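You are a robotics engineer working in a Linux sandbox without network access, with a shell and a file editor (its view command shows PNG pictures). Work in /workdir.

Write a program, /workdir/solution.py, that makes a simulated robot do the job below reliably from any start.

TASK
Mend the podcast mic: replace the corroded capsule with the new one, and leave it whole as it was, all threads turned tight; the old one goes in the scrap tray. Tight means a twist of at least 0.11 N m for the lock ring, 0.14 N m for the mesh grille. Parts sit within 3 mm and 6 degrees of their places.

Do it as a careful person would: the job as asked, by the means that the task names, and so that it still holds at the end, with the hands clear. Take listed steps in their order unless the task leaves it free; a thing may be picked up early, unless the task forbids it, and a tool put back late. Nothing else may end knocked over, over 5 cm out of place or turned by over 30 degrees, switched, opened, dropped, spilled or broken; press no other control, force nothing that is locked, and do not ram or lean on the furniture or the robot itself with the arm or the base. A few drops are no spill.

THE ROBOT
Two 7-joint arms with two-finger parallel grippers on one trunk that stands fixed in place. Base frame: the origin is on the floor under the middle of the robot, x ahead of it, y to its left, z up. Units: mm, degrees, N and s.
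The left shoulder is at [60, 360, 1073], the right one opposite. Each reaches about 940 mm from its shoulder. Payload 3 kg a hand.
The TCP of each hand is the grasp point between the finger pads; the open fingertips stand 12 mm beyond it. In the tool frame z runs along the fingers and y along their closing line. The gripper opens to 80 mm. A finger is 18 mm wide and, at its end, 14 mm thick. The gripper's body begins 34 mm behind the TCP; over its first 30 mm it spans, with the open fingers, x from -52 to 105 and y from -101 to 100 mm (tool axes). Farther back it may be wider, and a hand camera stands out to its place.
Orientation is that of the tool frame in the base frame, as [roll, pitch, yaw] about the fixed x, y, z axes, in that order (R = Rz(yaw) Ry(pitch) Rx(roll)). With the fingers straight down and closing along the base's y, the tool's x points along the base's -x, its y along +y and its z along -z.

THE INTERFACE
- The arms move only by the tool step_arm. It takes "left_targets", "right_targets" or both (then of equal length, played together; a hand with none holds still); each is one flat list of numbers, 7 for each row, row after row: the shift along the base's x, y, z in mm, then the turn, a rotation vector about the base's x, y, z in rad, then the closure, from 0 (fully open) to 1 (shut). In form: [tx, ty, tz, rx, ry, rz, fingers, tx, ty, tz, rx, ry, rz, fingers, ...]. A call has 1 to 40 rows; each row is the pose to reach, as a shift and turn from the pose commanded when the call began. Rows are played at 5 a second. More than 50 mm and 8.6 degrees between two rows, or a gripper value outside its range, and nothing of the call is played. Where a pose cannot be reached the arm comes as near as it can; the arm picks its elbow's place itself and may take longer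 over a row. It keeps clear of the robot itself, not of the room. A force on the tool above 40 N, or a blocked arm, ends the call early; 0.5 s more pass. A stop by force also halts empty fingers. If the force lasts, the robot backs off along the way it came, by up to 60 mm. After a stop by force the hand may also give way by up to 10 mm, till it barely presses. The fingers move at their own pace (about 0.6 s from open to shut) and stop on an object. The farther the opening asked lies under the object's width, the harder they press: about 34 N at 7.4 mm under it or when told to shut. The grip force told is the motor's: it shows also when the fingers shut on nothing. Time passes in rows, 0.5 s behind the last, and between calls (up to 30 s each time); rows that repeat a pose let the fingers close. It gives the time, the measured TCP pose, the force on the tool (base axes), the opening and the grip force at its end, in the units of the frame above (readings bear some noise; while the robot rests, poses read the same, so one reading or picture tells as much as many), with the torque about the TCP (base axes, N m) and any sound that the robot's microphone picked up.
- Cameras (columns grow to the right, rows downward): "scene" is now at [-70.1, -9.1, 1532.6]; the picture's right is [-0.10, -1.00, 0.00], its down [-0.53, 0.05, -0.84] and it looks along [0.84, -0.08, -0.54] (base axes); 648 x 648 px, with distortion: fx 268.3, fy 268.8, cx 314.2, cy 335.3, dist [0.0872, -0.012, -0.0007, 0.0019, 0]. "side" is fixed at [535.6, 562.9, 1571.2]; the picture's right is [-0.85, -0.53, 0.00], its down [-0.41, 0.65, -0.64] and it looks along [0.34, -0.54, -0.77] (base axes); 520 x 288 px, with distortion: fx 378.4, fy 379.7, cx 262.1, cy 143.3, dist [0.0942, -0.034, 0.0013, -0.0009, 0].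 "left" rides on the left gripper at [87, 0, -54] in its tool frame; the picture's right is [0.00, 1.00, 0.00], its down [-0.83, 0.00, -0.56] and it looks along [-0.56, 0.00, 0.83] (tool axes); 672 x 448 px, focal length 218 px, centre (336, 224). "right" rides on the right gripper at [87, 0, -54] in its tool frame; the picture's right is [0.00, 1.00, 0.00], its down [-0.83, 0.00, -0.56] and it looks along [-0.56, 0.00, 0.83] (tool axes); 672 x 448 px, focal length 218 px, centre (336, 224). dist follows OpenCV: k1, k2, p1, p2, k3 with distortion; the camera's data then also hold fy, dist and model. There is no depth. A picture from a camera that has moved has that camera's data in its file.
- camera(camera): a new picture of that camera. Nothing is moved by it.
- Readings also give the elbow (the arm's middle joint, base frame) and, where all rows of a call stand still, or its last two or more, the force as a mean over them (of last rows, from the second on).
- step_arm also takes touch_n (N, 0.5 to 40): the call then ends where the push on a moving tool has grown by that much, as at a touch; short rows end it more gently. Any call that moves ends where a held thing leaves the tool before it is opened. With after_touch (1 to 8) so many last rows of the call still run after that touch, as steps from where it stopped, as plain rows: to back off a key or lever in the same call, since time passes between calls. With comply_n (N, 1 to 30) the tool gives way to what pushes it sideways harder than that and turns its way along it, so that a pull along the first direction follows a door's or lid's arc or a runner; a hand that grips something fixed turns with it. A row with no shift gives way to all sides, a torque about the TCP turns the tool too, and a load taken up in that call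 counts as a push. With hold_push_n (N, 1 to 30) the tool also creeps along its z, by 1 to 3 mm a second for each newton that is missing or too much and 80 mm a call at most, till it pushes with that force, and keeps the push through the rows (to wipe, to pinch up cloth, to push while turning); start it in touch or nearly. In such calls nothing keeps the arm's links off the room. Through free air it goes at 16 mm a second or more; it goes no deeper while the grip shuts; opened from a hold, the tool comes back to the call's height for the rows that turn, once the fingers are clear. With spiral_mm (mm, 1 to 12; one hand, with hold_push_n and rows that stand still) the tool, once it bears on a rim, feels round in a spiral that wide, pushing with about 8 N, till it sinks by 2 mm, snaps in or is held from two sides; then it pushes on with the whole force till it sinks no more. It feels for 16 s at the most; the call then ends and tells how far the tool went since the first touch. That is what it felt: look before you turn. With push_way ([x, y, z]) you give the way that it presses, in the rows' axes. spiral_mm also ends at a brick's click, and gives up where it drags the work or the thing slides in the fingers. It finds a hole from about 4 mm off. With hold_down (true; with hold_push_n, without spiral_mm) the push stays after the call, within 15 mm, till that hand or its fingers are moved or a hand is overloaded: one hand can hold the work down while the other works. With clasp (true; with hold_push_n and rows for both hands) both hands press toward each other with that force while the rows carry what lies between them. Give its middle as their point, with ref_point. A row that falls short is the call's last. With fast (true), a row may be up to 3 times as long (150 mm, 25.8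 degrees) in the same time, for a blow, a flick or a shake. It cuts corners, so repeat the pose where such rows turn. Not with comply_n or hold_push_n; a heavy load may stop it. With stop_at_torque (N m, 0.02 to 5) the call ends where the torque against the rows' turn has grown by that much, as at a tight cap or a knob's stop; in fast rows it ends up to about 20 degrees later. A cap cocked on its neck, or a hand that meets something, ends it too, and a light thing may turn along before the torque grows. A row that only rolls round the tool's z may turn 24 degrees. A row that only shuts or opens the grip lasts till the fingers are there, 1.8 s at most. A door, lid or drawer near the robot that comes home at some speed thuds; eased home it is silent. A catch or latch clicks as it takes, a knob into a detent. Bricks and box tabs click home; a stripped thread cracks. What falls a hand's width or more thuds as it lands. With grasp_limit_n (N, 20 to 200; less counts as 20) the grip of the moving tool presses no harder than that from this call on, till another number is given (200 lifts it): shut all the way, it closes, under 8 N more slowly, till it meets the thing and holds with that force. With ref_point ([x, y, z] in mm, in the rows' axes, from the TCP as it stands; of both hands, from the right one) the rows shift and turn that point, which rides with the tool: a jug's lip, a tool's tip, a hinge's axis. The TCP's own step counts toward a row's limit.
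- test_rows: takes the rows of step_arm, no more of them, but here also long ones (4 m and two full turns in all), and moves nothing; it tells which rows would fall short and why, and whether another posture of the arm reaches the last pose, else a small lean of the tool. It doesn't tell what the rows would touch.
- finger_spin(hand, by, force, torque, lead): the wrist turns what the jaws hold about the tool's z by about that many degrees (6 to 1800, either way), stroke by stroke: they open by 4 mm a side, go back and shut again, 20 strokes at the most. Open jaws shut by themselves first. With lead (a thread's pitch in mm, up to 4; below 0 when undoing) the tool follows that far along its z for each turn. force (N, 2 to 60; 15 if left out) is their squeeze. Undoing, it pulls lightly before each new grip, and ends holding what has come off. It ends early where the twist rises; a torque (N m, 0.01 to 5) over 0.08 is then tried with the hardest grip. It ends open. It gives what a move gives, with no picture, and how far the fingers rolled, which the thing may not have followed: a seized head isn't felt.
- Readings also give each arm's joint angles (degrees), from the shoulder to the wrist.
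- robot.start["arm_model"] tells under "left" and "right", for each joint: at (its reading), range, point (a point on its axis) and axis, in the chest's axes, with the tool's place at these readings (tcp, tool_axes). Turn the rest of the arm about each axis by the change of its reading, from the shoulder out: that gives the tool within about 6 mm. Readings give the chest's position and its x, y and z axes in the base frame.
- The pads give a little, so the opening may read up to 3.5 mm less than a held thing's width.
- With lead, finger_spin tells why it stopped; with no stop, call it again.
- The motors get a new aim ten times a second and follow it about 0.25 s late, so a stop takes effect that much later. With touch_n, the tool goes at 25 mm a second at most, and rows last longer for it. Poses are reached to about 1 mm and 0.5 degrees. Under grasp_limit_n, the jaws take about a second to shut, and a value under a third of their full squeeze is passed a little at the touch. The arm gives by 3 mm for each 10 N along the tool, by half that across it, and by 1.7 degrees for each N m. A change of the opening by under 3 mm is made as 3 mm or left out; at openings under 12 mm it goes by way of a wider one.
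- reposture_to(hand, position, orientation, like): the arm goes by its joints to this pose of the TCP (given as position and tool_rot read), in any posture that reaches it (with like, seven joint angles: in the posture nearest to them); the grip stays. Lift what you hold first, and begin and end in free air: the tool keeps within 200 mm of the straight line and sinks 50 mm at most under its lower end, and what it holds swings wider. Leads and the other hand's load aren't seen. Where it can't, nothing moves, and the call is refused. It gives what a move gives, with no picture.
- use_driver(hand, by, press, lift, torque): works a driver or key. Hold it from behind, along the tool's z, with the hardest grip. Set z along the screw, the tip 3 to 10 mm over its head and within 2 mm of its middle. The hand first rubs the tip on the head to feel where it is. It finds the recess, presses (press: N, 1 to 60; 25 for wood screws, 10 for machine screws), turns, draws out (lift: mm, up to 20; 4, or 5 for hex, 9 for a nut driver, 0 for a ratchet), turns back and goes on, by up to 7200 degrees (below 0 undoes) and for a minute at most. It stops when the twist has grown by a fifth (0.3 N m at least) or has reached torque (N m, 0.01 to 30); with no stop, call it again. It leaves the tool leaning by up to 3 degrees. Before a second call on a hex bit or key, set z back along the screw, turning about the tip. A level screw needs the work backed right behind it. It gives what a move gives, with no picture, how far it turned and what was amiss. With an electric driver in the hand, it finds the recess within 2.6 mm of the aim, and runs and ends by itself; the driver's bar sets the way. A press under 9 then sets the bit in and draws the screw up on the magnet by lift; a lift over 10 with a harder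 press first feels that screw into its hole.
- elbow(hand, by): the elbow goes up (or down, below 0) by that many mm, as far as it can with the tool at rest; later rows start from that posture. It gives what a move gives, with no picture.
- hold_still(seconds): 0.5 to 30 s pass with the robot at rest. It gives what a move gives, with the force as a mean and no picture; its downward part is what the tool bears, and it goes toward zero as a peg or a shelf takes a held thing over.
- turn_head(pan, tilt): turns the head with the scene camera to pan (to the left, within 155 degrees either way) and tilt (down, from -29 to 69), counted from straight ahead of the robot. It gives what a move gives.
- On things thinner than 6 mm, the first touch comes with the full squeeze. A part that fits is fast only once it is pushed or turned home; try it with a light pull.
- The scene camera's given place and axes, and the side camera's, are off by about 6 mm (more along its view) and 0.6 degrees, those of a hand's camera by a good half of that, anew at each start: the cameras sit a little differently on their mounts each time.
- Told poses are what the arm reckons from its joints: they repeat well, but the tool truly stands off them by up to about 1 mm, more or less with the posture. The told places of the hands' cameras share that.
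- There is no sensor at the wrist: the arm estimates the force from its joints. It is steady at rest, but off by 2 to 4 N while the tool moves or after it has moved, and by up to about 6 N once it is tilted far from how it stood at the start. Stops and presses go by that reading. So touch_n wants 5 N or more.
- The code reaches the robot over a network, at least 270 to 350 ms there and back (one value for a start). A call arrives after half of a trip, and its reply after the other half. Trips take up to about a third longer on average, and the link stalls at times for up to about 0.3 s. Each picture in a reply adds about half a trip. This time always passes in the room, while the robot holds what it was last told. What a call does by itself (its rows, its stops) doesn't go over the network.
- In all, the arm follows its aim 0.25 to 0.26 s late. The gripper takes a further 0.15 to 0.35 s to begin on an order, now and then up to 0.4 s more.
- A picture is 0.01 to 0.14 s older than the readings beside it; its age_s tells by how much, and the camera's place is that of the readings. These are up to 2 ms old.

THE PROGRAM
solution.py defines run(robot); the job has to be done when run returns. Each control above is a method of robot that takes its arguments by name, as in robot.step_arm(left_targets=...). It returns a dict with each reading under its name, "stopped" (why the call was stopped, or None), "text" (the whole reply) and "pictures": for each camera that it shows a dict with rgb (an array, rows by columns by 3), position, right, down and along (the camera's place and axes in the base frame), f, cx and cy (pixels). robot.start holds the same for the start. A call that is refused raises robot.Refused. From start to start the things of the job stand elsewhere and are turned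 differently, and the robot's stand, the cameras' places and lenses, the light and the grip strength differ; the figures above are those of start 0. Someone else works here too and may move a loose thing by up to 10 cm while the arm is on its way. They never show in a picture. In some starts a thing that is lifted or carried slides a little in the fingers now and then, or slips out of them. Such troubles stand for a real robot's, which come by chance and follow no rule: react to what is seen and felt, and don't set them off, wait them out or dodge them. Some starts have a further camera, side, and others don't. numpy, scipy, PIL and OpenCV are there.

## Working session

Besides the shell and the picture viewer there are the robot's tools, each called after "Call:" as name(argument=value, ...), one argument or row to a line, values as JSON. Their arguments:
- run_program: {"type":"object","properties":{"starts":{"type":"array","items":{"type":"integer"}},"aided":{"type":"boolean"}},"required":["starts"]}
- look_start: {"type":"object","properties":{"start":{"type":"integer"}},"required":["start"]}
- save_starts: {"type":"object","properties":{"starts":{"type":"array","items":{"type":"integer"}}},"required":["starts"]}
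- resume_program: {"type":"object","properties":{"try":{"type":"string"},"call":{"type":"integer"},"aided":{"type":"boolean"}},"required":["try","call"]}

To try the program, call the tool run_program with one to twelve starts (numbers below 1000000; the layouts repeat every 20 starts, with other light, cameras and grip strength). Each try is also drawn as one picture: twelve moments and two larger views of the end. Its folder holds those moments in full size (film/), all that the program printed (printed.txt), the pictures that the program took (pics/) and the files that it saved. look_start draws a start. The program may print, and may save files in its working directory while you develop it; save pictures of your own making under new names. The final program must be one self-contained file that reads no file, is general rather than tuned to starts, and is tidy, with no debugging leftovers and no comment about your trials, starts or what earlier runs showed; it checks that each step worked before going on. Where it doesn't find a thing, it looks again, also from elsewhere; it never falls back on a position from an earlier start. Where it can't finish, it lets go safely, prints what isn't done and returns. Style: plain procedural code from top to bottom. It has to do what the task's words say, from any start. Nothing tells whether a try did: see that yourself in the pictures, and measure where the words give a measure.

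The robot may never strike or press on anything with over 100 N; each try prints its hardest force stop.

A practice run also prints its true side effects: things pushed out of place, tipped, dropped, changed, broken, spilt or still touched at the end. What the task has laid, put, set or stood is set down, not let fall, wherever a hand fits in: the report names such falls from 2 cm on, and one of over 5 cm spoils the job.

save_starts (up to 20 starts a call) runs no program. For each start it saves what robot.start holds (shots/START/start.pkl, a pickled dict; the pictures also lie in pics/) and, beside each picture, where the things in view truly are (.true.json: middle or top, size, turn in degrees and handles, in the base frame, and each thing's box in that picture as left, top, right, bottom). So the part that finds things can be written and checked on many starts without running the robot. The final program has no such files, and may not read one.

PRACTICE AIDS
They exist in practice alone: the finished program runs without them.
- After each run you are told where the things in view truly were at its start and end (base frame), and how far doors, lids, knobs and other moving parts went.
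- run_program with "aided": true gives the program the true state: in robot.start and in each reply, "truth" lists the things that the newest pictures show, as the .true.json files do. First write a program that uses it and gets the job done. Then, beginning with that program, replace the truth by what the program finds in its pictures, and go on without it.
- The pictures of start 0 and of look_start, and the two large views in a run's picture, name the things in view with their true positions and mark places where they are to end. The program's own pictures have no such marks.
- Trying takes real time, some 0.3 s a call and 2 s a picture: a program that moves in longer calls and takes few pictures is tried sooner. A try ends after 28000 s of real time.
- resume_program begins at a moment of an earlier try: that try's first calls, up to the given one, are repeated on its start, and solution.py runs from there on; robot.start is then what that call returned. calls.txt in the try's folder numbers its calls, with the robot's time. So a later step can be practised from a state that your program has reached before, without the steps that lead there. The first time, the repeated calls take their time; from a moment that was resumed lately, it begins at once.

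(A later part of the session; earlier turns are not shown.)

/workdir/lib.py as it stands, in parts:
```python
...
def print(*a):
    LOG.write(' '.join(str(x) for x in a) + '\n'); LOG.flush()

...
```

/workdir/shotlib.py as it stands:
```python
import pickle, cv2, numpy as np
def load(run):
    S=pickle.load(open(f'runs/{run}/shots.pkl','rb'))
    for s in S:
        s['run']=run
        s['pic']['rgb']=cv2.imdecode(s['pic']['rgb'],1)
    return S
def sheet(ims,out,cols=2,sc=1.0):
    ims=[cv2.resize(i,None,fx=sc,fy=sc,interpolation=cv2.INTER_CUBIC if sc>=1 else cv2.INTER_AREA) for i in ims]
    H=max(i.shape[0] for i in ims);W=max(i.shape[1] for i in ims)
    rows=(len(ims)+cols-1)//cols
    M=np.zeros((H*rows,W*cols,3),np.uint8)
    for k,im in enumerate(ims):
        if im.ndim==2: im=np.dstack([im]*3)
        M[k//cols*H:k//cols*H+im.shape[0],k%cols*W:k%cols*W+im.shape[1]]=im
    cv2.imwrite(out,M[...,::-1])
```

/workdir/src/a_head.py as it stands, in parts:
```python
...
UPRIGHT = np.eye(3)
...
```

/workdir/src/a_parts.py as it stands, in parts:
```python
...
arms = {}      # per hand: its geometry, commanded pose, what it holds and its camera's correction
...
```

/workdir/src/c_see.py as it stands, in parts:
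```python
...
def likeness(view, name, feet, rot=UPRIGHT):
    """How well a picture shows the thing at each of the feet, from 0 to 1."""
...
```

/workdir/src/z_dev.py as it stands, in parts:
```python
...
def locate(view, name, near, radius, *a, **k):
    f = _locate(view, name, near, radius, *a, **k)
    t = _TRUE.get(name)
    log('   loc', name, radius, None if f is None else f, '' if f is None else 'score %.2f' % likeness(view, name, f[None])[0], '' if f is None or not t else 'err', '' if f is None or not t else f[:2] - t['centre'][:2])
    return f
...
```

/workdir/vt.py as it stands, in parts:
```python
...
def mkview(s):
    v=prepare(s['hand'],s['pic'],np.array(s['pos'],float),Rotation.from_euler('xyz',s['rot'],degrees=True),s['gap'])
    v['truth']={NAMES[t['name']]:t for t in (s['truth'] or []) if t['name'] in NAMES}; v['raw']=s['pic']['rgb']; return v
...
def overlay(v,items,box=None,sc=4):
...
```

```bash
cd /workdir && cat solution.py | sed -n 900,1500p
```

```text
            for view in views:
                map_bare_desk(view)
            if note_tray(views):
                return chart()
    raise Trouble("the mic and the scrap tray were not both found")


def views_round(hand, place, height=190, back=0):
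    """Look at a place on the desk from four sides."""
    turns = bearing(hand, place) + np.array([85, 0, -85, -170]) * arms[hand]["sense"]
    for yaw in turns[::1 if abs(turns[0] - arms[hand]["yaw"]) < abs(turns[-1] - arms[hand]["yaw"]) else -1]:
        travel(hand, within_reach(hand, place - back * heading(yaw) + height * UP, DOWN, 20), yaw)
        view = look(hand)
        map_bare_desk(view)
        yield view


def vantages(place, farthest=170):
    """Places well inside the desk's edges to look round from, the nearest to this one first."""
    shifts = [(0, 0), (-120, 0)] + [(-40, side * far) for far in range(170, farthest + 1, 170) for side in (1, -1)]
    used = []
    for shift in shifts:
        inside = CELLS[ndimage.binary_erosion(world["top"], iterations=10)]
        spot = inside[np.argmin(np.linalg.norm(inside - place[:2] - shift, axis=1))]
        if all(np.linalg.norm(spot - earlier) > 40 for earlier in used):
            used.append(spot)
            yield np.array([*spot, world["desk"]])


def find_mic(hand):
    """Look round until two views agree on where the mic stands."""
    seen = []
    for vantage in vantages(things["mic"]):
        for view in views_round(hand, vantage):
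            foot = seek(view, "mic", 150)
            if foot is not None and any(np.linalg.norm(foot - earlier) < 4 for earlier in seen):
                things["mic"] = foot
                return chart()
            seen += [] if foot is None else [foot]
    raise Trouble("the mic was not found")


def search(hand, name, near):
    """Look round for a part in any attitude, then at close range; returns its middle and its axes."""
    part = PARTS[name]
    for vantage in vantages(near, 680):
        if slack(hand, vantage, DOWN) < min(slack(other(hand), vantage, DOWN) - 100, -120):
            park(hand)
            hand = other(hand)
            if not arms[hand]["calibrated"]:
                calibrate(hand, "mic")
        views = list(views_round(hand, vantage))
        if np.linalg.norm(vantage - things["mic"]) < 250:
            if all(locate(view, "mic", things["mic"], 4) is None for view in views):
                find_mic(hand)
        note_tray(views)
        chart()
        places = list(islice(suspects(views, name, vantage), 3))
        if np.linalg.norm(near - things["mic"]) < 70:
            heights = np.arange(part["seat"] + part["height"] / 2, mic_height() + part["height"] / 2 + 12, 18)
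            places += [things["mic"] + height * UP for height in heights]
        fits = sorted((locate_anyhow(views, name, place) for place in places), key=lambda fit: -fit[0])
        for middle in [middle for score, middle, _ in fits if score > 0.1][:2]:
            score, *fit = locate_anyhow(list(views_round(hand, middle, 95, 50)), name, middle)
            if score > 0.31:
                return fit
    raise Trouble(f"the {part['label']} was not found")


def in_place(hand, name, view=None):
    """Update where a thing stands; returns whether it was about where it was thought to be."""
    foot = locate(view or look(hand), name, things[name], 12)
    if foot is not None:
        things[name] = foot
    elif name == "mic":
        find_mic(hand)
    else:
        lose(name, hand, things[name])
        raise Trouble(f"the {PARTS[name]['label']} is not standing where it was")
    return foot is not None


def feel_desk(hand):
    """Take the desk's height by touching it with the fingertips."""
    for _ in range(3):
        spot = free_spot("ring", things["mic"], (hand, 0))
        travel(hand, spot + 140 * UP, bearing(hand, spot))
        foot = seek(look(hand), "mic", 130)
        if foot is None or np.linalg.norm(foot - things["mic"]) < 25:
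            break
        things["mic"] = foot
    travel(hand, spot + 140 * UP, yaw_for(hand, "ring", spot, 0))
    jaws(hand, 20)
    lower(hand, arms[hand]["pos"][2] - spot[2] - 40, speed=25, force=8)
    if not lower(hand, 60, speed=12):
        raise Trouble("the desk was not felt where it was seen")
    world["desk"] = measured(hand)[0][2] - 13.2
    for foot in things.values():
        foot[2] = world["desk"]
    rise(hand, 40)
    jaws(hand, 80)


def calibrate(hand, name):
    """Work out how the hand's camera sits on its mount from several views of one thing; returns the views."""
    for _ in range(3):
        sightings = []
        for turn, height in ((0, 190), (-165, 150), (80, 160), (-60, 135)):
            pos = within_reach(hand, things[name] + height * UP, DOWN, 15)
            travel(hand, pos, bearing(hand, pos) + turn * arms[hand]["sense"])
            view = look(hand)
            foot = seek(view, name, 25 if sightings else 125)
            if foot is not None:
                things[name] = foot
                foot = foot + refine([view], name, lambda x: (foot + x, UPRIGHT, None), [3, 3, 3])
                sightings.append((view, edges(view, name, foot, UPRIGHT, 2)))
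        if len(sightings) >= 3:
            x = solve(sightings, lambda x: (things[name] + [*x[:2], 0], UPRIGHT, x[2:]),
                      [30, 30, 3, 3, 3, 0.3, 0.3, 0.3])
            things[name], arms[hand]["lens"] = things[name] + [*x[:2], 0], x[2:]
            views = [view for view, _ in sightings]
            checks = [locate(view, name, things[name], 4) for view in views]
            if all(foot is not None and np.linalg.norm(foot - things[name]) < 1.2 for foot in checks):
                arms[hand]["calibrated"] = True
                for view in views:
                    map_bare_desk(view)
                chart()
                return views
            arms[hand]["lens"] = np.zeros(6)
    raise Trouble(f"the {hand} camera's views of the {PARTS[name]['label']} do not agree")


# ---------------------------------------------------------------- handling the parts

def foot_of(name):
    return things["mic"] + PARTS[name]["seat"] * UP if name in world["stack"] else things[name]


def reachable(way, name):
    if way is None:
        raise Trouble(f"the {PARTS[name]['label']} is out of the hands' reach")
    return way


def grip(hand, name, width=None):
    """Shut the fingers; returns whether they hold something of the part's width."""
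    jaws(hand, 0, GRIP)
    gap = reading[hand + "_finger_gap"]
    if abs(gap - (width or PARTS[name]["gap"])) < 6:
        arms[hand].update(held=name, width=gap)
    return bool(arms[hand]["held"])


def grasp(hand, name, pitch=0):
    """Take hold of an upright part on the desk or on the mic."""
    part, base = PARTS[name], "mic" if name in world["stack"] else name
    park(other(hand))
    if not arms[hand]["calibrated"]:
        calibrate(hand, base)
    blocked = []
    for _ in range(4):
        yaw = yaw_for(hand, name, foot_of(name), pitch, base, avoid=blocked)
        if yaw is None:
            break
        travel(hand, foot_of(name) + (part["height"] + 35) * UP, yaw, pitch)
        jaws(hand, grip_opening(name))
        if not in_place(hand, base):
            blocked.append(yaw)
            continue
        if base != "mic":
            move(hand, foot_of(name) + (part["height"] + 60) * UP)
            in_place(hand, base)
        goal = foot_of(name) + grip_height(name, pitch) * UP
        move(hand, goal + (part["height"] - part["grip"] + 22) * UP)
        if lower(hand, arms[hand]["pos"][2] - goal[2], speed=25, force=10):
            blocked.append(yaw)
            continue
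        seen = locate(look(hand), base, things[base], 6)
        if seen is not None and np.linalg.norm(seen - things[base]) < 3:
            settle(hand, goal)
            if grip(hand, name):
                arms[hand]["load"] = load_points(name, foot_of(name), UPRIGHT, pose_of(hand))
                things.pop(name, None)
                return
            jaws(hand, grip_opening(name))
    lose(name, hand, foot_of(name))
    raise Trouble(f"the {part['label']} could not be gripped")


def let_go(hand):
    jaws(hand, min(reading[hand + "_finger_gap"] + 14, 80))
    rise(hand, 50, step=15)


def carry(hand, foot, *ignore):
    """Bring the held part over a place."""
    name, pitch = arms[hand]["held"], round(arms[hand]["pitch"])
    yaw = reachable(yaw_for(hand, name, foot, pitch, *ignore), name)
    travel(hand, foot + grip_height(name, pitch) * UP, yaw, pitch)


def set_down(hand, ground):
    """Lower the held part until something bears it, and let it go."""
    arm = arms[hand]
    goal, before = ground + hang(arm["load"], arm["pitch"]), np.inf
    while lower(hand, arm["pos"][2] - goal + 10, speed=10):
        # A touch well above the ground counts only once it is felt there again.
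        height = measured(hand)[0][2]
        if height < goal + 3 or height > before - 1.5:
            return let_go(hand)
        before = height
    raise Trouble(f"nothing bore the {PARTS[arm['held']]['label']} where it was to stand")


def put_aside(hand, near, *grips):
    name = arms[hand]["held"]
    foot = free_spot(name, near, (hand, round(arms[hand]["pitch"])), *grips)
    carry(hand, foot)
    set_down(hand, foot[2])
    things[name] = foot
    in_place(hand, name)


def turn_up(name, middle, axes):
    """Take a part that lies anyhow and set it down nearer to upright; returns the place."""
    hand, pose, width, load, goal = plan_turn(name, middle, axes)
    travel(hand, pose[:3] + 45 * UP, *pose[3:])
    jaws(hand, width + 16)
    lower(hand, arms[hand]["pos"][2] - pose[2], speed=15, force=7)
    if measured(hand)[0][2] > pose[2] + 4 or not grip(hand, name, width):
        let_go(hand)
        raise Trouble(f"the {PARTS[name]['label']} could not be gripped as it lies")
    arms[hand]["load"] = load
    travel(hand, goal[:3], *goal[3:])
    set_down(hand, world["desk"])
    travel(hand, within_reach(hand, goal[:3] + 150 * UP, DOWN, 20), goal[3])
    reading.update(robot.elbow(hand=hand, by=300))
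    return goal[:3]


def recover(name):
    """Look for a part, and note where it stands or else turn it toward upright."""
    hand, near = world["lost"][name]
    park(other(hand))
    jaws(hand, 80)
    middle, axes = search(hand, name, near)
    foot = foot_at(name, middle, axes)
    upright = tilt_of(axes[:, 2]) < 15
    if upright and np.linalg.norm(foot - things["mic"] - (PARTS[name]["seat"] + 1) * UP) < 5:
        world["stack"].append(name)
        world["loose"] = name
    elif name == "old" and sample(tray_cells(), cell_of(middle)) and middle[2] < world["desk"] + TRAY_HEIGHT:
        world["scrapped"] = True
    elif upright and abs(foot[2] - world["desk"]) < 5:
        things[name] = np.array([*foot[:2], world["desk"]])
    else:
        return lose(name, hand, turn_up(name, middle, axes))
    del world["lost"][name]
    chart()


# ---------------------------------------------------------------- the steps of the job

def lift_off(hand):
    """Ease the held part up, slowly enough that the mic stays down; returns whether it came off."""
    start, aim = measured(hand)[0][2], arms[hand]["pos"]
    foot = locate(look(hand), "mic", things["mic"], 12)
    if foot is not None:
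        things["mic"] = foot
    for _ in range(8):
        rise(hand, 1, step=0.3)
        if measured(hand)[0][2] > start + 1.5:
            break
    move(hand, aim + 8 * UP, step=1)
    lift = 2 + refine([look(hand)], "mic", lambda x: (things["mic"] + 2 * UP + x, UPRIGHT, None), [3, 3, 5])[2]
    if lift > 2.5:
        move(hand, aim, step=2)
        return False
    world["stack"].remove(arms[hand]["held"])
    return True


def unscrew(hand, name):
    """Turn a part to the end of its thread and no farther, as the mic would then turn along, and lift it off."""
    grasp(hand, name)
    if screwed[name] >= THREAD_TURN:
        # Pressed on the desk, the mic stays put while the thread is loosened.
        rise(hand, -8, step=2)
        move(hand, arms[hand]["pos"], arms[hand]["yaw"] + 30)
        rise(hand, 8, step=2)
        screwed[name] = THREAD_TURN - 10
    for _ in range(12):
        if screwed[name] < 10 and (arms[hand]["held"] or grip(hand, name)) and lift_off(hand):
            return
        spin(hand, name, -np.clip(screwed[name], 60, 720))
    raise Trouble(f"the {PARTS[name]['label']} does not come off its thread")


def pull_off(hand, name, pitch=0):
    grasp(hand, name, pitch)
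    if not lift_off(hand):
        raise Trouble(f"the {PARTS[name]['label']} is stuck")


def seat(hand):
    """Carry the held part over the mic and lower it into its place, or onto the start of its thread."""
    name = arms[hand]["held"]
    part = PARTS[name]
    goal = world["desk"] + part["seat"] + part["grip"] + (name in TIGHT) * THREAD_TURN / 360 * THREAD_PITCH
    travel(hand, np.array([*things["mic"][:2], goal]), bearing(hand, things["mic"]))
    if not in_place(hand, "mic"):
        raise Trouble("the mic has been moved")
    settle(hand, np.array([*things["mic"][:2], arms[hand]["pos"][2]]))
    before = np.inf
    while True:
        lower(hand, arms[hand]["pos"][2] - goal + 6, force=5)
        above = measured(hand)[0][2] - goal
        if above < 2.5 or above > before - 2:
            break
        before = above
        play(hand, [(0 * UP, 0 * UP, 0)] * 2, hold_push_n=6, spiral_mm=3)
        take_measured_pose(hand)
        rise(hand, 1)
    world["stack"].append(name)
    world["loose"], screwed[name] = name, 0
    # A part that stops too high but does not lift off again is in place, and has slid in the fingers.
    if above >= 2.5 and lift_off(hand):
        raise Trouble(f"the {part['label']} does not go onto the mic")


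def press_home(hand, name):
    rise(hand, -8, step=1)
    rise(hand, 8, step=2)


def screw_tight(hand, name):
    """Run the held part down its thread, then turn it until the wrist feels the full twist."""
    rise(hand, -1.5, step=2)
    for _ in range(4):
        if screwed[name] > THREAD_TURN - 60:
            break
        spin(hand, name, THREAD_TURN - 40 - screwed[name], torque=TIGHT[name])
        if "twist" in str(reading["stopped"]):
            break
    if screwed[name] < THREAD_TURN - 180:
        spin(hand, name, -screwed[name] - 10)
        raise Trouble(f"the {PARTS[name]['label']} binds on its thread")
    let_go(hand)
    grasp(hand, name)
    tight = False
    for _ in range(10):
        # Pressed on the desk, the mic does not turn along.
        rise(hand, -6, step=2)
        last = spin(hand, name, 15 if tight else 60, torque=TIGHT[name])
        tight = "torque asked" in str(reading["stopped"])
        if not grip(hand, name):
            break
        if tight and last < 6:
            # A last nip for good measure. No longer pressed, the mic gives way before the thread can strip.
            move(hand, arms[hand]["pos"], arms[hand]["yaw"] - 7)
            return
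    raise Trouble(f"the {PARTS[name]['label']} does not come tight")


def make_fast(hand, name):
    if not arms[hand]["held"]:
        grasp(hand, name)
    (screw_tight if name in TIGHT else press_home)(hand, name)
    let_go(hand)
    view = look(hand)
    if in_place(hand, "mic", view) and locate(view, name, foot_of(name), 3) is None:
        lose(name, hand, things["mic"])
        raise Trouble(f"the {PARTS[name]['label']} is not seen in its place")
    world["loose"] = None


def shift_mic(hand, goal):
    """Carry the whole mic a short way, just over the desk."""
    places = [(foot + PARTS["grille"]["seat"] * UP, "mic") for foot in (things["mic"], goal)]
    hand, pitch = reachable(best_grip(hand, "grille", *places), "mic")
    grasp(hand, "grille", pitch)
    rise(hand, 8, step=2)
    move(hand, arms[hand]["pos"] + goal - things["mic"], step=5)
    rise(hand, -8, step=1.5)
    let_go(hand)
    things["mic"] = goal
    in_place(hand, "mic")


def tray_middle():
    return np.array([*world["tray"].mean(axis=0), world["desk"] + TRAY_FLOOR])


def over_tray(hand):
    """Whether the picture shows the tray's red all round the place below the held part."""
    view = look(hand)
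    at = pixels(view, np.array([tray_middle() + 28 * heading(angle) for angle in range(0, 360, 15)]))
    clear = sample(view["clear"], at)
    return sample(view["is"]["red"], at)[clear].sum() > 0.7 * clear.sum()


def find_tray(hand):
    for vantage in vantages(tray_middle()):
        if note_tray(list(views_round(hand, vantage))):
            return chart()
    raise Trouble("the scrap tray was not found")


def scrap(hand):
    """Take the corroded capsule to the tray, or to a place from which the other hand can."""
    on_mic = "old" in world["stack"]
    start, goal = (foot_of("old"), "mic" if on_mic else None), (tray_middle(), "tray")
    direct = best_grip(hand, "old", start, goal)
    hand, pitch = direct or reachable(best_grip(hand, "old", start), "old")
    (pull_off if on_mic else grasp)(hand, "old", pitch)
    if not direct:
        return put_aside(hand, (start[0] + goal[0]) / 2, reachable(best_grip(hand, "old", goal), "old"))
    carry(hand, *goal)
    if not over_tray(hand):
        put_aside(hand, start[0])
        return find_tray(hand)
    set_down(hand, goal[0][2])
    if locate(look(hand), "old", goal[0], 15) is None:
        return lose("old", hand, goal[0])
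    world["scrapped"] = True


def fit(hand, name):
    """Put a part on the mic, or first bring it to where the working hand can take it upright."""
    start = things[name]
    if yaw_for(hand, name, start, 0) is None:
        fetcher, pitch = reachable(best_grip(hand, name, (start, None)), name)
        grasp(fetcher, name, pitch)
        put_aside(fetcher, (things["mic"] + start) / 2, (hand, 0))
    else:
        grasp(hand, name)
        seat(hand)
        make_fast(hand, name)


def empty_hand(hand):
    """Put down whatever a step that went wrong has left in a hand."""
    name = arms[hand]["held"]
    if name in world["stack"]:
        lower(hand, 12)
        let_go(hand)
    elif name:
        put_aside(hand, arms[hand]["pos"])
        lose(name, hand, things[name])


def working_hand():
    return max(HANDS, key=lambda hand: slack(hand, things["mic"], DOWN))


def get_ready():
    survey()
    hand = working_hand()
    park(other(hand))
    feel_desk(hand)
    calibrate(hand, "mic")
    lose("new", hand, things["mic"])
    world["ready"] = True


def advance():
    """Do the step that comes next, as things stand now; returns whether there was one."""
    if not world["ready"]:
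        get_ready()
    for hand in HANDS:
        empty_hand(hand)
    stack, hand = world["stack"], working_hand()
    handy = within_reach(hand, things["mic"] + 60 * UP, DOWN, 25) - 60 * UP
    if world["lost"]:
        recover(next(iter(world["lost"])))
    elif stack == BROKEN and np.linalg.norm(handy - things["mic"]) > 8:
        world.setdefault("home", things["mic"])
        shift_mic(hand, handy)
    elif "old" in stack[:-1]:
        (unscrew if stack[-1] in TIGHT else pull_off)(hand, stack[-1])
        put_aside(hand, things["mic"])
    elif not world["scrapped"]:
        scrap(hand)
    elif world["loose"] in stack:
        make_fast(hand, stack[-1])
    elif stack != MENDED:
        fit(hand, MENDED[len(stack)])
    elif np.linalg.norm(world.get("home", things["mic"]) - things["mic"]) > 8:
        shift_mic(hand, world["home"])
    else:
        return False
    return True


def stand_down(hand):
    """Leave nothing in a hand, and get it clear."""
    with suppress(Trouble, robot.Refused):
        empty_hand(hand)
    with suppress(Trouble, robot.Refused):
        if arms[hand]["held"]:
            set_down(hand, world["desk"])
        park(hand)


def undone():
    """What is left of the job."""
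    fitted = set() if "old" in world["stack"] else set(world["stack"]) - {world["loose"]}
    left = [] if world["scrapped"] else ["the corroded capsule is not in the scrap tray"]
    return left + [f"the {PARTS[name]['label']} is not fitted" for name in MENDED if name not in fitted]


def run(the_robot):
    global robot
    robot = the_robot
    set_up_arms()
    world.update(ready=False, stack=list(BROKEN), loose=None, lost={}, scrapped=False)
    screwed.update(ring=THREAD_TURN, grille=THREAD_TURN)
    setbacks = []
    for _ in range(MOST_STEPS):
        try:
            if not advance():
                break
        except (Trouble, robot.Refused) as trouble:
            print("Setback:", trouble)
            setbacks.append(str(trouble))
            if setbacks.count(str(trouble)) >= MOST_TRIES:
                break
    for hand in HANDS if "top" in world else ():
        stand_down(hand)
    print("Not done: " + "; ".join(undone()) if undone() else "The mic is mended.")
```

```bash
cd /workdir && ls runs/061_start112 runs/061_start112/pics | tail -60; cat dev.sh final.sh; cat src/z_dev.py
```

```text
311_left.json
311_left.png
315_left.json
315_left.png
317_left.json
317_left.png
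320_left.json
320_left.png
325_left.json
325_left.png
327_left.json
327_left.png
330_left.json
330_left.png
334_left.json
334_left.png
336_left.json
336_left.png
339_left.json
339_left.png
343_left.json
343_left.png
345_left.json
345_left.png
347_left.json
347_left.png
349_left.json
349_left.png
352_left.json
352_left.png
354_left.json
354_left.png
356_left.json
356_left.png
358_left.json
358_left.png
361_left.json
361_left.png
363_left.json
363_left.png
366_left.json
366_left.png
370_left.json
370_left.png
372_left.json
372_left.png
375_left.json
375_left.png
379_left.json
379_left.png
382_left.json
382_left.png
385_left.json
385_left.png
389_left.json
389_left.png
391_left.json
391_left.png
394_left.json
394_left.png
cd /workdir; ./mk.sh src/a_head.py src/a_parts.py src/b_move.py src/c_see.py src/d_plan.py src/e_job.py src/z_dev.py
#!/bin/bash
cd /workdir; cat src/a_head.py src/a_parts.py src/b_move.py src/c_see.py src/d_plan.py src/e_job.py | grep -vE '^\s*(for fit in fits: )?log\(' > solution.py; python3 -m py_compile solution.py

# ---- development wrapper (not part of the final program)
import pickle as _pickle, json as _json
_LOG = open('log.txt', 'w')
_SHOTS = []
_KNOWN = ('time_s', 'left_', 'right_', 'chest', 'head', 'left joints', 'right joints', 'stops so')
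def log(*a):
    _LOG.write(' '.join(str(np.round(x, 1).tolist()) if isinstance(x, (np.ndarray, np.floating, float)) else str(x) for x in a) + '\n'); _LOG.flush()
_SHORT = {'podcast mic': 'mic', 'new capsule': 'new', 'corroded capsule': 'old', 'pop liner': 'liner', 'lock ring': 'ring', 'mesh grille': 'grille', 'scrap tray': 'tray'}
class _Spy:
    def __init__(self, r):
        self._r = r; self.start = r.start; self.Refused = r.Refused; self.n = 0; self.seen = {}
    def __getattr__(self, name):
        def call(**kw):
            import inspect
            st = [f.function for f in inspect.stack(0)[1:10] if f.function not in ('play', 'run', '_run', 'follow', 'move', 'mend', 'advance', 'jaws', 'rise', '<module>', '_run_code', '_run_module_as_main','<genexpr>')]
            self.n += 1
            r = getattr(self._r, name)(**kw)
            ch = {}
            for t in r.get('truth', []):
                if t['name'] in _SHORT:
                    v = [int(x) for x in t['centre']] + [int(t['yaw']), int(t['tilt'])]
                    if self.seen.get(t['name']) != v:
                        self.seen[t['name']] = v; ch[_SHORT[t['name']]] = v
            if name == 'test_rows':
                log('#%d' % self.n, 'test', r['text'][:110])
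            elif name == 'camera':
                h = kw['camera']
                p = r['pictures'][h]
                _SHOTS.append(dict(call=self.n, hand=h, pic={k: (cv2.imencode('.png', v)[1] if k == 'rgb' else v) for k, v in p.items()}, truth=r.get('truth'), by=st,
                                   pos=reading.get(h + '_position'), rot=reading.get(h + '_tool_rot'), gap=reading.get(h + '_finger_gap')))
                _TRUE.update({_SHORT[t['name']]: t for t in r.get('truth', []) if t['name'] in _SHORT})
                _SHOTS[-1].update(lens=arms[h]['lens'].copy(), held=arms[h]['held'], desk=world.get('desk'), stack=list(world.get('stack', [])), things={k: v.copy() for k, v in things.items()}, lost=dict(world.get('lost', {})), tray=world.get('tray'), maps={k: world[k].astype(np.uint8) for k in ('bare', 'shown', 'stood')} if 'search' in st and 'bare' in world else None, yaw=arms[h]['yaw'], pitch=arms[h]['pitch'])
                log('#%d' % self.n, 'cam%d' % (len(_SHOTS) - 1), h[0], '<'.join(st[1:3]), ch or '')
            else:
                h = kw.get('hand') or ('left' if 'left_targets' in kw else 'right')
                extra = [l.replace('stopped in row', 'STOP').replace('the commanded pose is now the measured one', 'M')[:120] for l in r['text'].split('\n') if not l.startswith(_KNOWN)]
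                opt = {k: v for k, v in kw.items() if 'targets' not in k}
                j = r[h + '_joint angles']
                log('#%d' % self.n, r['time_s'], '<'.join(st[:3]), h[0], r[h + '_position'], r[h + '_tool_rot'], 'F', r[h + '_ft_force'], 'Mz', r[h + '_moment'][2], 'gap', r[h + '_finger_gap'], 'e%d' % r[h + '_elbow'][2], 'j', int(j[2]), int(j[3]), int(j[6]), opt or '', extra or '')
            return r
        return call
_TRUE = {}
_locate = locate
def locate(view, name, near, radius, *a, **k):
    f = _locate(view, name, near, radius, *a, **k)
    t = _TRUE.get(name)
    log('   loc', name, radius, None if f is None else f, '' if f is None else 'score %.2f' % likeness(view, name, f[None])[0], '' if f is None or not t else 'err', '' if f is None or not t else f[:2] - t['centre'][:2])
    return f
def _rel(hand, name):
    t = {_SHORT.get(t['name']): t for t in robot.camera(camera=hand).get('truth', [])}
    return t and 'mic %d rel %d' % (t['mic']['yaw'], (t[name]['yaw'] - t['mic']['yaw'] + 180) % 360 - 180)
_let_go = let_go
def let_go(hand):
    import inspect
    name = arms[hand]['held']
    _let_go(hand)
    if name in TIGHT and inspect.stack(0)[1].function == 'make_fast': log('NIP', name, _rel(hand, name), 'after')
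_stand_down = stand_down
def stand_down(hand):
    if arms[hand]["pos"][0] > 520: look(hand)
    _stand_down(hand)
_run = run
def run(r):
    try:
        _run(_Spy(r))
    except Exception:
        import traceback; log('CRASH', traceback.format_exc()); raise
    finally:
        _pickle.dump(_SHOTS, open('shots.pkl', 'wb'))
        _pickle.dump((world, things, arms), open('state.pkl', 'wb'))
```

```bash
cd /workdir && ls runs/061_start112; python3 - <<'E'
import cv2,json,glob,numpy as np
fs=sorted(glob.glob('runs/061_start112/pics/*_left.png'))[-16:]
ims=[]
for f in fs[:12]:
    j=json.load(open(f[:-4]+'.json'))
    print(f,j.get('position'),j.get('along'))
    im=cv2.imread(f); im=cv2.resize(im,(504,336)); cv2.putText(im,f.split('/')[-1],(5,20),0,0.6,(0,0,255),2); ims.append(im)
cv2.imwrite('pics/m112.png',np.vstack([np.hstack(ims[i:i+3]) for i in range(0,12,3)]))
E
```

```text
calls.txt
film
film.png
pics
printed.txt
solution.py
runs/061_start112/pics/352_left.png [923.2, 237.6, 904.5] [-0.5632, -0.0011, -0.8264]
runs/061_start112/pics/354_left.png [848.3, 365.5, 904.7] [-0.0465, -0.5622, -0.8257]
runs/061_start112/pics/356_left.png [703.1, 252.4, 904.9] [0.5563, -0.0968, -0.8253]
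runs/061_start112/pics/358_left.png [802.3, 96.7, 904.8] [0.1428, 0.5423, -0.828]
runs/061_start112/pics/361_left.png [749.6, 197.4, 869.9] [0.6313, 0.2342, -0.7393]
runs/061_start112/pics/363_left.png [749.6, 197.2, 874.3] [0.631, 0.2344, -0.7396]
runs/061_start112/pics/366_left.png [750.6, 196.4, 810.0] [0.631, 0.2343, -0.7395]
runs/061_start112/pics/370_left.png [750.2, 197.0, 869.3] [0.6312, 0.234, -0.7395]
runs/061_start112/pics/372_left.png [750.0, 197.3, 874.4] [0.6311, 0.2343, -0.7394]
runs/061_start112/pics/375_left.png [750.4, 197.1, 809.7] [0.6313, 0.2341, -0.7394]
runs/061_start112/pics/379_left.png [750.1, 197.8, 869.6] [0.6312, 0.2346, -0.7393]
runs/061_start112/pics/382_left.png [750.0, 197.9, 874.5] [0.6312, 0.2346, -0.7393]
```

View /workdir/pics/m112.png

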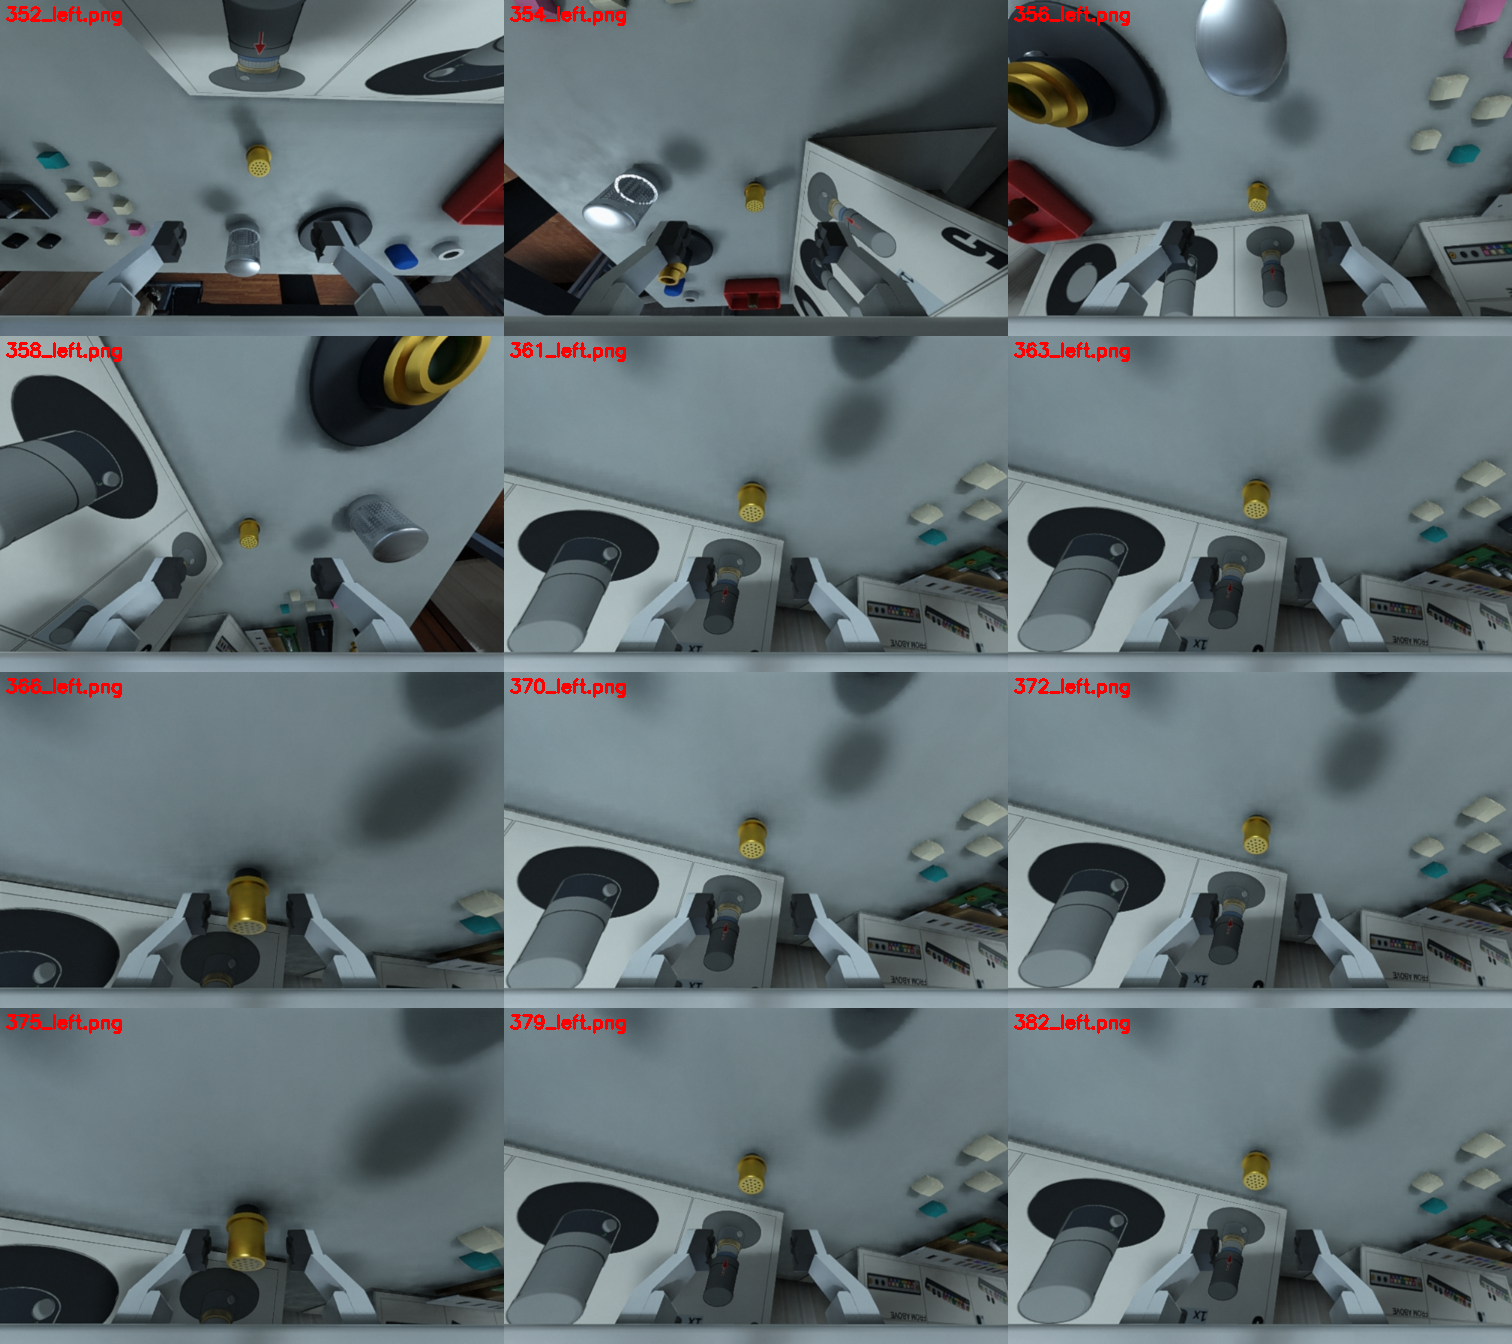

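```bash
cd /workdir && cat runs/061_start112/pics/366_left.json; echo; cat t29.py; cat lib.py | head -60
```

```text
{"position": [750.6, 196.4, 810.0], "right": [-0.3469, 0.9379, 0.0011], "down": [0.6938, 0.2558, 0.6731], "along": [0.631, 0.2343, -0.7395], "f": 217.5, "cx": 336.0, "cy": 224.0, "age_s": 0.101}
from vt import *
D=[s for s in pickle.load(open('held.pkl','rb')) if s['held']=='new']
V=[]
for s in D:
    row=[]
    for b in s['before']:
        b['pic']['rgb']=cv2.imdecode(b['pic']['rgb'],1); row.append((mkview(b),b,-Rotation.from_euler('xyz',b['rot'],degrees=True).apply([1,0,0.])))
    V.append(row)
def test(rims,shape=None):
    PARTS['new']['rims']=rims
    if shape: PARTS['new']['shape']=shape
    E=[];Q=[]
    for row in V:
        e=[];q=[]
        for v,b,a in row:
            arms[b['hand']]['lens']=b['lens']; f=locate(v,'new',b['things']['new'],6)
            e.append(np.nan if f is None else (f[:2]-v['truth']['new']['centre'][:2])@a[:2]); q.append(0 if f is None else likeness(v,'new',f[None])[0])
        E.append(e);Q.append(q)
    print(rims,np.nanmean(E,0).round(2),np.nanstd(E,0).round(2),np.mean(Q,0).round(2),np.min(Q,0).round(2),flush=True)
base=PARTS['new']['rims']
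ims=[]
for row in V[:2]:
    for v,b,a in row:
        arms[b['hand']]['lens']=b['lens']; f=locate(v,'new',b['things']['new'],6); ims.append(overlay(v,[('new',f,UPRIGHT)]))
sheet(ims,'pics/cap.png',3)
test(base)
for r in base: test([r])
import numpy as np
from scipy.spatial.transform import Rotation as Rot

DOWN = Rot.from_euler('xyz', [180, 0, 180], degrees=True)
S = {}
LOG = open('log.txt', 'w')
def print(*a):
    LOG.write(' '.join(str(x) for x in a) + '\n'); LOG.flush()

def note(r):
    S['r'] = r
    return r

KNOWN = ('time_s', 'left_', 'right_', 'chest', 'head', 'left joints', 'right joints')
def show(tag, r, hand):
    extra = [l for l in r['text'].split('\n') if not l.startswith(KNOWN)]
    print(f"[{r['time_s']}] {tag} {hand[0]} p={r[hand+'_position']} F={r[hand+'_ft_force']} M={r[hand+'_moment']} gap={r[hand+'_finger_gap']} g={r[hand+'_grasp_force']} {[e[:110] for e in extra if 'stops so' not in e]}")

def pose(hand):
    r = S['r']
    return np.array(r[hand + '_position'], float), Rot.from_euler('xyz', r[hand + '_tool_rot'], degrees=True)

def init(robot):
    S['robot'] = robot
    note(robot.start)
    for h in ('left', 'right'):
        S[h] = list(pose(h)) + [0.0]

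def tool(yaw=0, pitch=0):
    """Fingers down, turned by yaw, tipped forward by pitch."""
    return Rot.from_euler('z', yaw, degrees=True) * Rot.from_euler('y', -pitch, degrees=True) * DOWN

def go(hand, p=None, R=None, grip=None, step=40.0, turn=7.5, hold=0, **kw):
    p0, R0 = pose(hand)
    p = p0 if p is None else np.array(p, float)
    R = R0 if R is None else R
    if grip is not None:
        S[hand][2] = grip
    g = S[hand][2]
    d = p - p0
    w = (R * R0.inv()).as_rotvec()
    n = int(max(1, np.ceil(np.linalg.norm(d) / step), np.ceil(np.degrees(np.linalg.norm(w)) / turn)))
    rows = []
    for i in list(range(1, n + 1)) + [n] * hold:
        rows += list(d * i / n) + list(w * i / n) + [g]
    r = note(S['robot'].step_arm(**{hand + '_targets': [float(v) for v in rows]}, **kw))
    show('go %s' % np.round(p, 1), r, hand)
    return r

def truth(name, cam='left', only=''):
    r = S['robot'].camera(camera=cam)
    out = None
    for t in r['truth']:
        if any(o in t['name'] for o in only.split(',')) and 'key' not in t['name'] and 'knob' not in t['name'] and 'leaf' not in t['name'] and 'scrap' not in t['name']:
            print('    ', t['name'], t.get('centre'), t['size'], t['yaw'], t.get('tilt'), t.get('foot_top_z'))
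        if t['name'] == name:
            out = t
    return out

def spin(hand, **kw):
```

```bash
cd /workdir && ./dev.sh && tail -3 solution.py
```

```text
    finally:
        _pickle.dump(_SHOTS, open('shots.pkl', 'wb'))
        _pickle.dump((world, things, arms), open('state.pkl', 'wb'))
```

Call:
run_program(
  starts=[112],
  aided=true,
)

```text
start 112: the program ran to its end; ended at 996 s after 342 calls; force stops 0; side effects: none; picture: runs/062_start112/film.png
truly, at the start (base frame, mm): podcast mic middle [700.0, 104.0, 768.0], turned -77.0 degrees; new capsule middle [838.0, 228.0, 757.0], turned -35.0 degrees; pop liner middle [700.0, 104.0, 816.0], turned -77.0 degrees; lock ring middle [700.0, 104.0, 795.0], turned -77.0 degrees; mesh grille middle [700.0, 104.0, 808.0], turned -77.0 degrees; pod scrap top [810.0, -80.0, 744.0], turned -90.0 degrees; scrap tray middle [810.0, -80.0, 754.0], turned -90.0 degrees; pink keycap middle [700.0, 412.0, 746.0], turned -90.0 degrees; cream keycap middle [675.0, 460.0, 746.0], turned -90.0 degrees; cream keycap middle [750.0, 412.0, 746.0], turned -90.0 degrees; pink keycap middle [725.0, 460.0, 746.0], turned -90.0 degrees
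truly, at the end (base frame, mm): podcast mic middle [700.0, 105.0, 768.0], turned -85.0 degrees; new capsule middle [700.0, 105.0, 803.0], turned -83.0 degrees; pop liner middle [701.0, 105.0, 816.0], turned -86.0 degrees; lock ring middle [700.0, 105.0, 795.0], turned -76.0 degrees; mesh grille middle [700.0, 105.0, 808.0], turned -79.0 degrees; corroded capsule middle [814.0, -75.0, 761.0], turned -92.0 degrees; pod scrap top [810.0, -80.0, 744.0], turned -90.0 degrees; cream keycap middle [675.0, 460.0, 746.0], turned -90.0 degrees; black knob middle [670.0, 565.0, 748.0], turned -90.0 degrees; pink keycap middle [700.0, 412.0, 746.0], turned -90.0 degrees; pink keycap middle [725.0, 460.0, 746.0], turned -90.0 degrees; black knob middle [670.0, 620.0, 748.0], turned -90.0 degrees; cream keycap middle [750.0, 412.0, 746.0], turned -90.0 degrees; cream keycap middle [775.0, 460.0, 746.0], turned -90.0 degrees
The mic is mended.
```

```bash
cd /workdir && ./final.sh; grep -n "loc new" runs/062_start112/log.txt; cat vt.py
```

```text
221:   loc new 12 [838.5, 228.6, 739.2] score 0.60 err [0.5, 0.6]
224:   loc new 12 [838.0, 228.5, 739.2] score 0.57 err [0.0, 0.5]
228:   loc new 6 [841.1, 229.8, 739.2] score 0.48 err [3.1, 1.8]
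233:   loc new 12 [838.2, 228.6, 739.2] score 0.57 err [0.2, 0.6]
236:   loc new 12 [838.4, 228.5, 739.2] score 0.58 err [0.4, 0.5]
240:   loc new 6 [841.4, 229.9, 739.2] score 0.49 err [3.4, 1.9]
245:   loc new 12 [837.7, 228.6, 739.2] score 0.62 err [-0.3, 0.6]
248:   loc new 12 [838.0, 228.5, 739.2] score 0.58 err [0.0, 0.5]
252:   loc new 6 [841.2, 228.9, 739.2] score 0.49 err [3.2, 0.9]
257:   loc new 12 [838.3, 228.5, 739.2] score 0.58 err [0.3, 0.5]
260:   loc new 12 [838.2, 228.4, 739.2] score 0.59 err [0.2, 0.4]
264:   loc new 6 [840.7, 229.4, 739.2] score 0.51 err [2.7, 1.4]
273:   loc new 12 [804.4, 165.3, 739.2] score 0.59 err [-0.6, 1.3]
278:   loc new 12 [805.2, 165.3, 739.2] score 0.59 err [0.2, 1.3]
281:   loc new 12 [805.5, 165.2, 739.2] score 0.60 err [0.5, 1.2]
285:   loc new 6 [806.9, 165.4, 739.2] score 0.54 err [1.9, 1.4]
302:   loc new 3 [700.4, 105.6, 785.2] score 0.43 err [0.4, 0.6]
# offline harness: loads the vision source
import numpy as np, cv2, pickle, sys, time
from shotlib import *
for f in ('a_head','a_parts','b_move','c_see','d_plan'): exec(open(f'src/{f}.py').read())
for h in HANDS: arms[h]=dict(lens=np.zeros(6))
NAMES={'podcast mic': 'mic', 'new capsule': 'new', 'corroded capsule': 'old', 'pop liner': 'liner', 'lock ring': 'ring', 'mesh grille': 'grille', 'scrap tray': 'tray'}
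def mkview(s):
    v=prepare(s['hand'],s['pic'],np.array(s['pos'],float),Rotation.from_euler('xyz',s['rot'],degrees=True),s['gap'])
    v['truth']={NAMES[t['name']]:t for t in (s['truth'] or []) if t['name'] in NAMES}; v['raw']=s['pic']['rgb']; return v
def tfoot(v,n):
    t=v['truth'][n]; return np.array([*t['centre'][:2],t['foot_top_z'][0]],float)
def overlay(v,items,box=None,sc=4):
    im=v['raw']
    ats=[]
    for n,foot,rot in items:
        _,at,nr,sh,us=projected(v,n,foot[None],rot,2.0); ats.append(at[0][us[0]])
    A=np.concatenate(ats)
    if box is None:
        c=(A.min(0)+A.max(0))/2; w=max(np.ptp(A,axis=0).max()/2+12,25); box=[int(c[0]-w),int(c[1]-w),int(2*w)]
    x0,y0,w=box; S=320; k=S/w
    M=np.array([[k,0,-k*(x0-.5)-.5],[0,k,-k*(y0-.5)-.5]])
    o=cv2.warpAffine(im,M,(S,S),flags=cv2.INTER_CUBIC)
    for p in A@M[:,:2].T+M[:,2]: cv2.circle(o,(int(p[0]*8),int(p[1]*8)),6,(255,0,255),-1,cv2.LINE_AA,3)
    return o[::-1,::-1].copy()

def real_arms(start=0):
    global robot
    class R: pass
    robot=R(); robot.start=pickle.load(open(f'shots/{start}/start.pkl','rb')); set_up_arms()
def mapimg(sc=3):
    im=np.zeros(CELLS.shape[:2]+(3,),np.uint8)
    im[world['open']]=(200,200,200); h=obstacles()-world['desk']
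    im[...,0]=np.where(h>0,np.clip(80+h,0,255),im[...,0]); im[h>0,1]=np.where(world['open'][h>0],120,0); im[h>0,2]=0
    return cv2.resize(im[::-1,::-1],None,fx=sc,fy=sc,interpolation=cv2.INTER_NEAREST)
```

```bash
cd /workdir && cat shotlib.py; cat > t32.py <<'E'
from vt import *
S=pickle.load(open('runs/062_start112/shots.pkl','rb'))
ims=[]
for s in S:
    if 'grasp' in s['by'][:2] and 'new' in s['things'] and s['by'][1]=='grasp':
        s['pic']['rgb']=cv2.imdecode(s['pic']['rgb'],1); v=mkview(s); arms[s['hand']]['lens']=s['lens']
        if np.linalg.norm(np.array(s['pos'])-s['things']['new'])>50: continue
        f=locate(v,'new',s['things']['new'],6)
        print(s['call'],s['pitch'],f,s['things']['new'],likeness(v,'new',np.array([f,s['things']['new']])))
        ims+= [overlay(v,[('new',f,UPRIGHT)]),overlay(v,[('new',s['things']['new'],UPRIGHT)])]
sheet(ims[:2]+ims[-2:],'pics/cap112.png',4)
E
python3 t32.py
```

```text
import pickle, cv2, numpy as np
def load(run):
    S=pickle.load(open(f'runs/{run}/shots.pkl','rb'))
    for s in S:
        s['run']=run
        s['pic']['rgb']=cv2.imdecode(s['pic']['rgb'],1)
    return S
def sheet(ims,out,cols=2,sc=1.0):
    ims=[cv2.resize(i,None,fx=sc,fy=sc,interpolation=cv2.INTER_CUBIC if sc>=1 else cv2.INTER_AREA) for i in ims]
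    H=max(i.shape[0] for i in ims);W=max(i.shape[1] for i in ims)
    rows=(len(ims)+cols-1)//cols
    M=np.zeros((H*rows,W*cols,3),np.uint8)
    for k,im in enumerate(ims):
        if im.ndim==2: im=np.dstack([im]*3)
        M[k//cols*H:k//cols*H+im.shape[0],k%cols*W:k%cols*W+im.shape[1]]=im
    cv2.imwrite(out,M[...,::-1])
173 8.0 [841.10239407 229.80428417 739.2       ] [838.0402361  228.45376363 739.2       ] [0.47794522 0.46059145]
182 8.0 [841.44371711 229.87028872 739.2       ] [838.3652167  228.52763155 739.2       ] [0.4870128  0.40117841]
191 8.0 [841.24742666 228.86205705 739.2       ] [838.03348567 228.52029223 739.2       ] [0.48602332 0.40061841]
200 8.0 [840.72527496 229.42790444 739.2       ] [838.17920635 228.41187092 739.2       ] [0.51280471 0.39657163]
217 0.0 [806.90919443 165.42499928 739.2       ] [805.54947331 165.19543354 739.2       ] [0.54297074 0.43876321]
```

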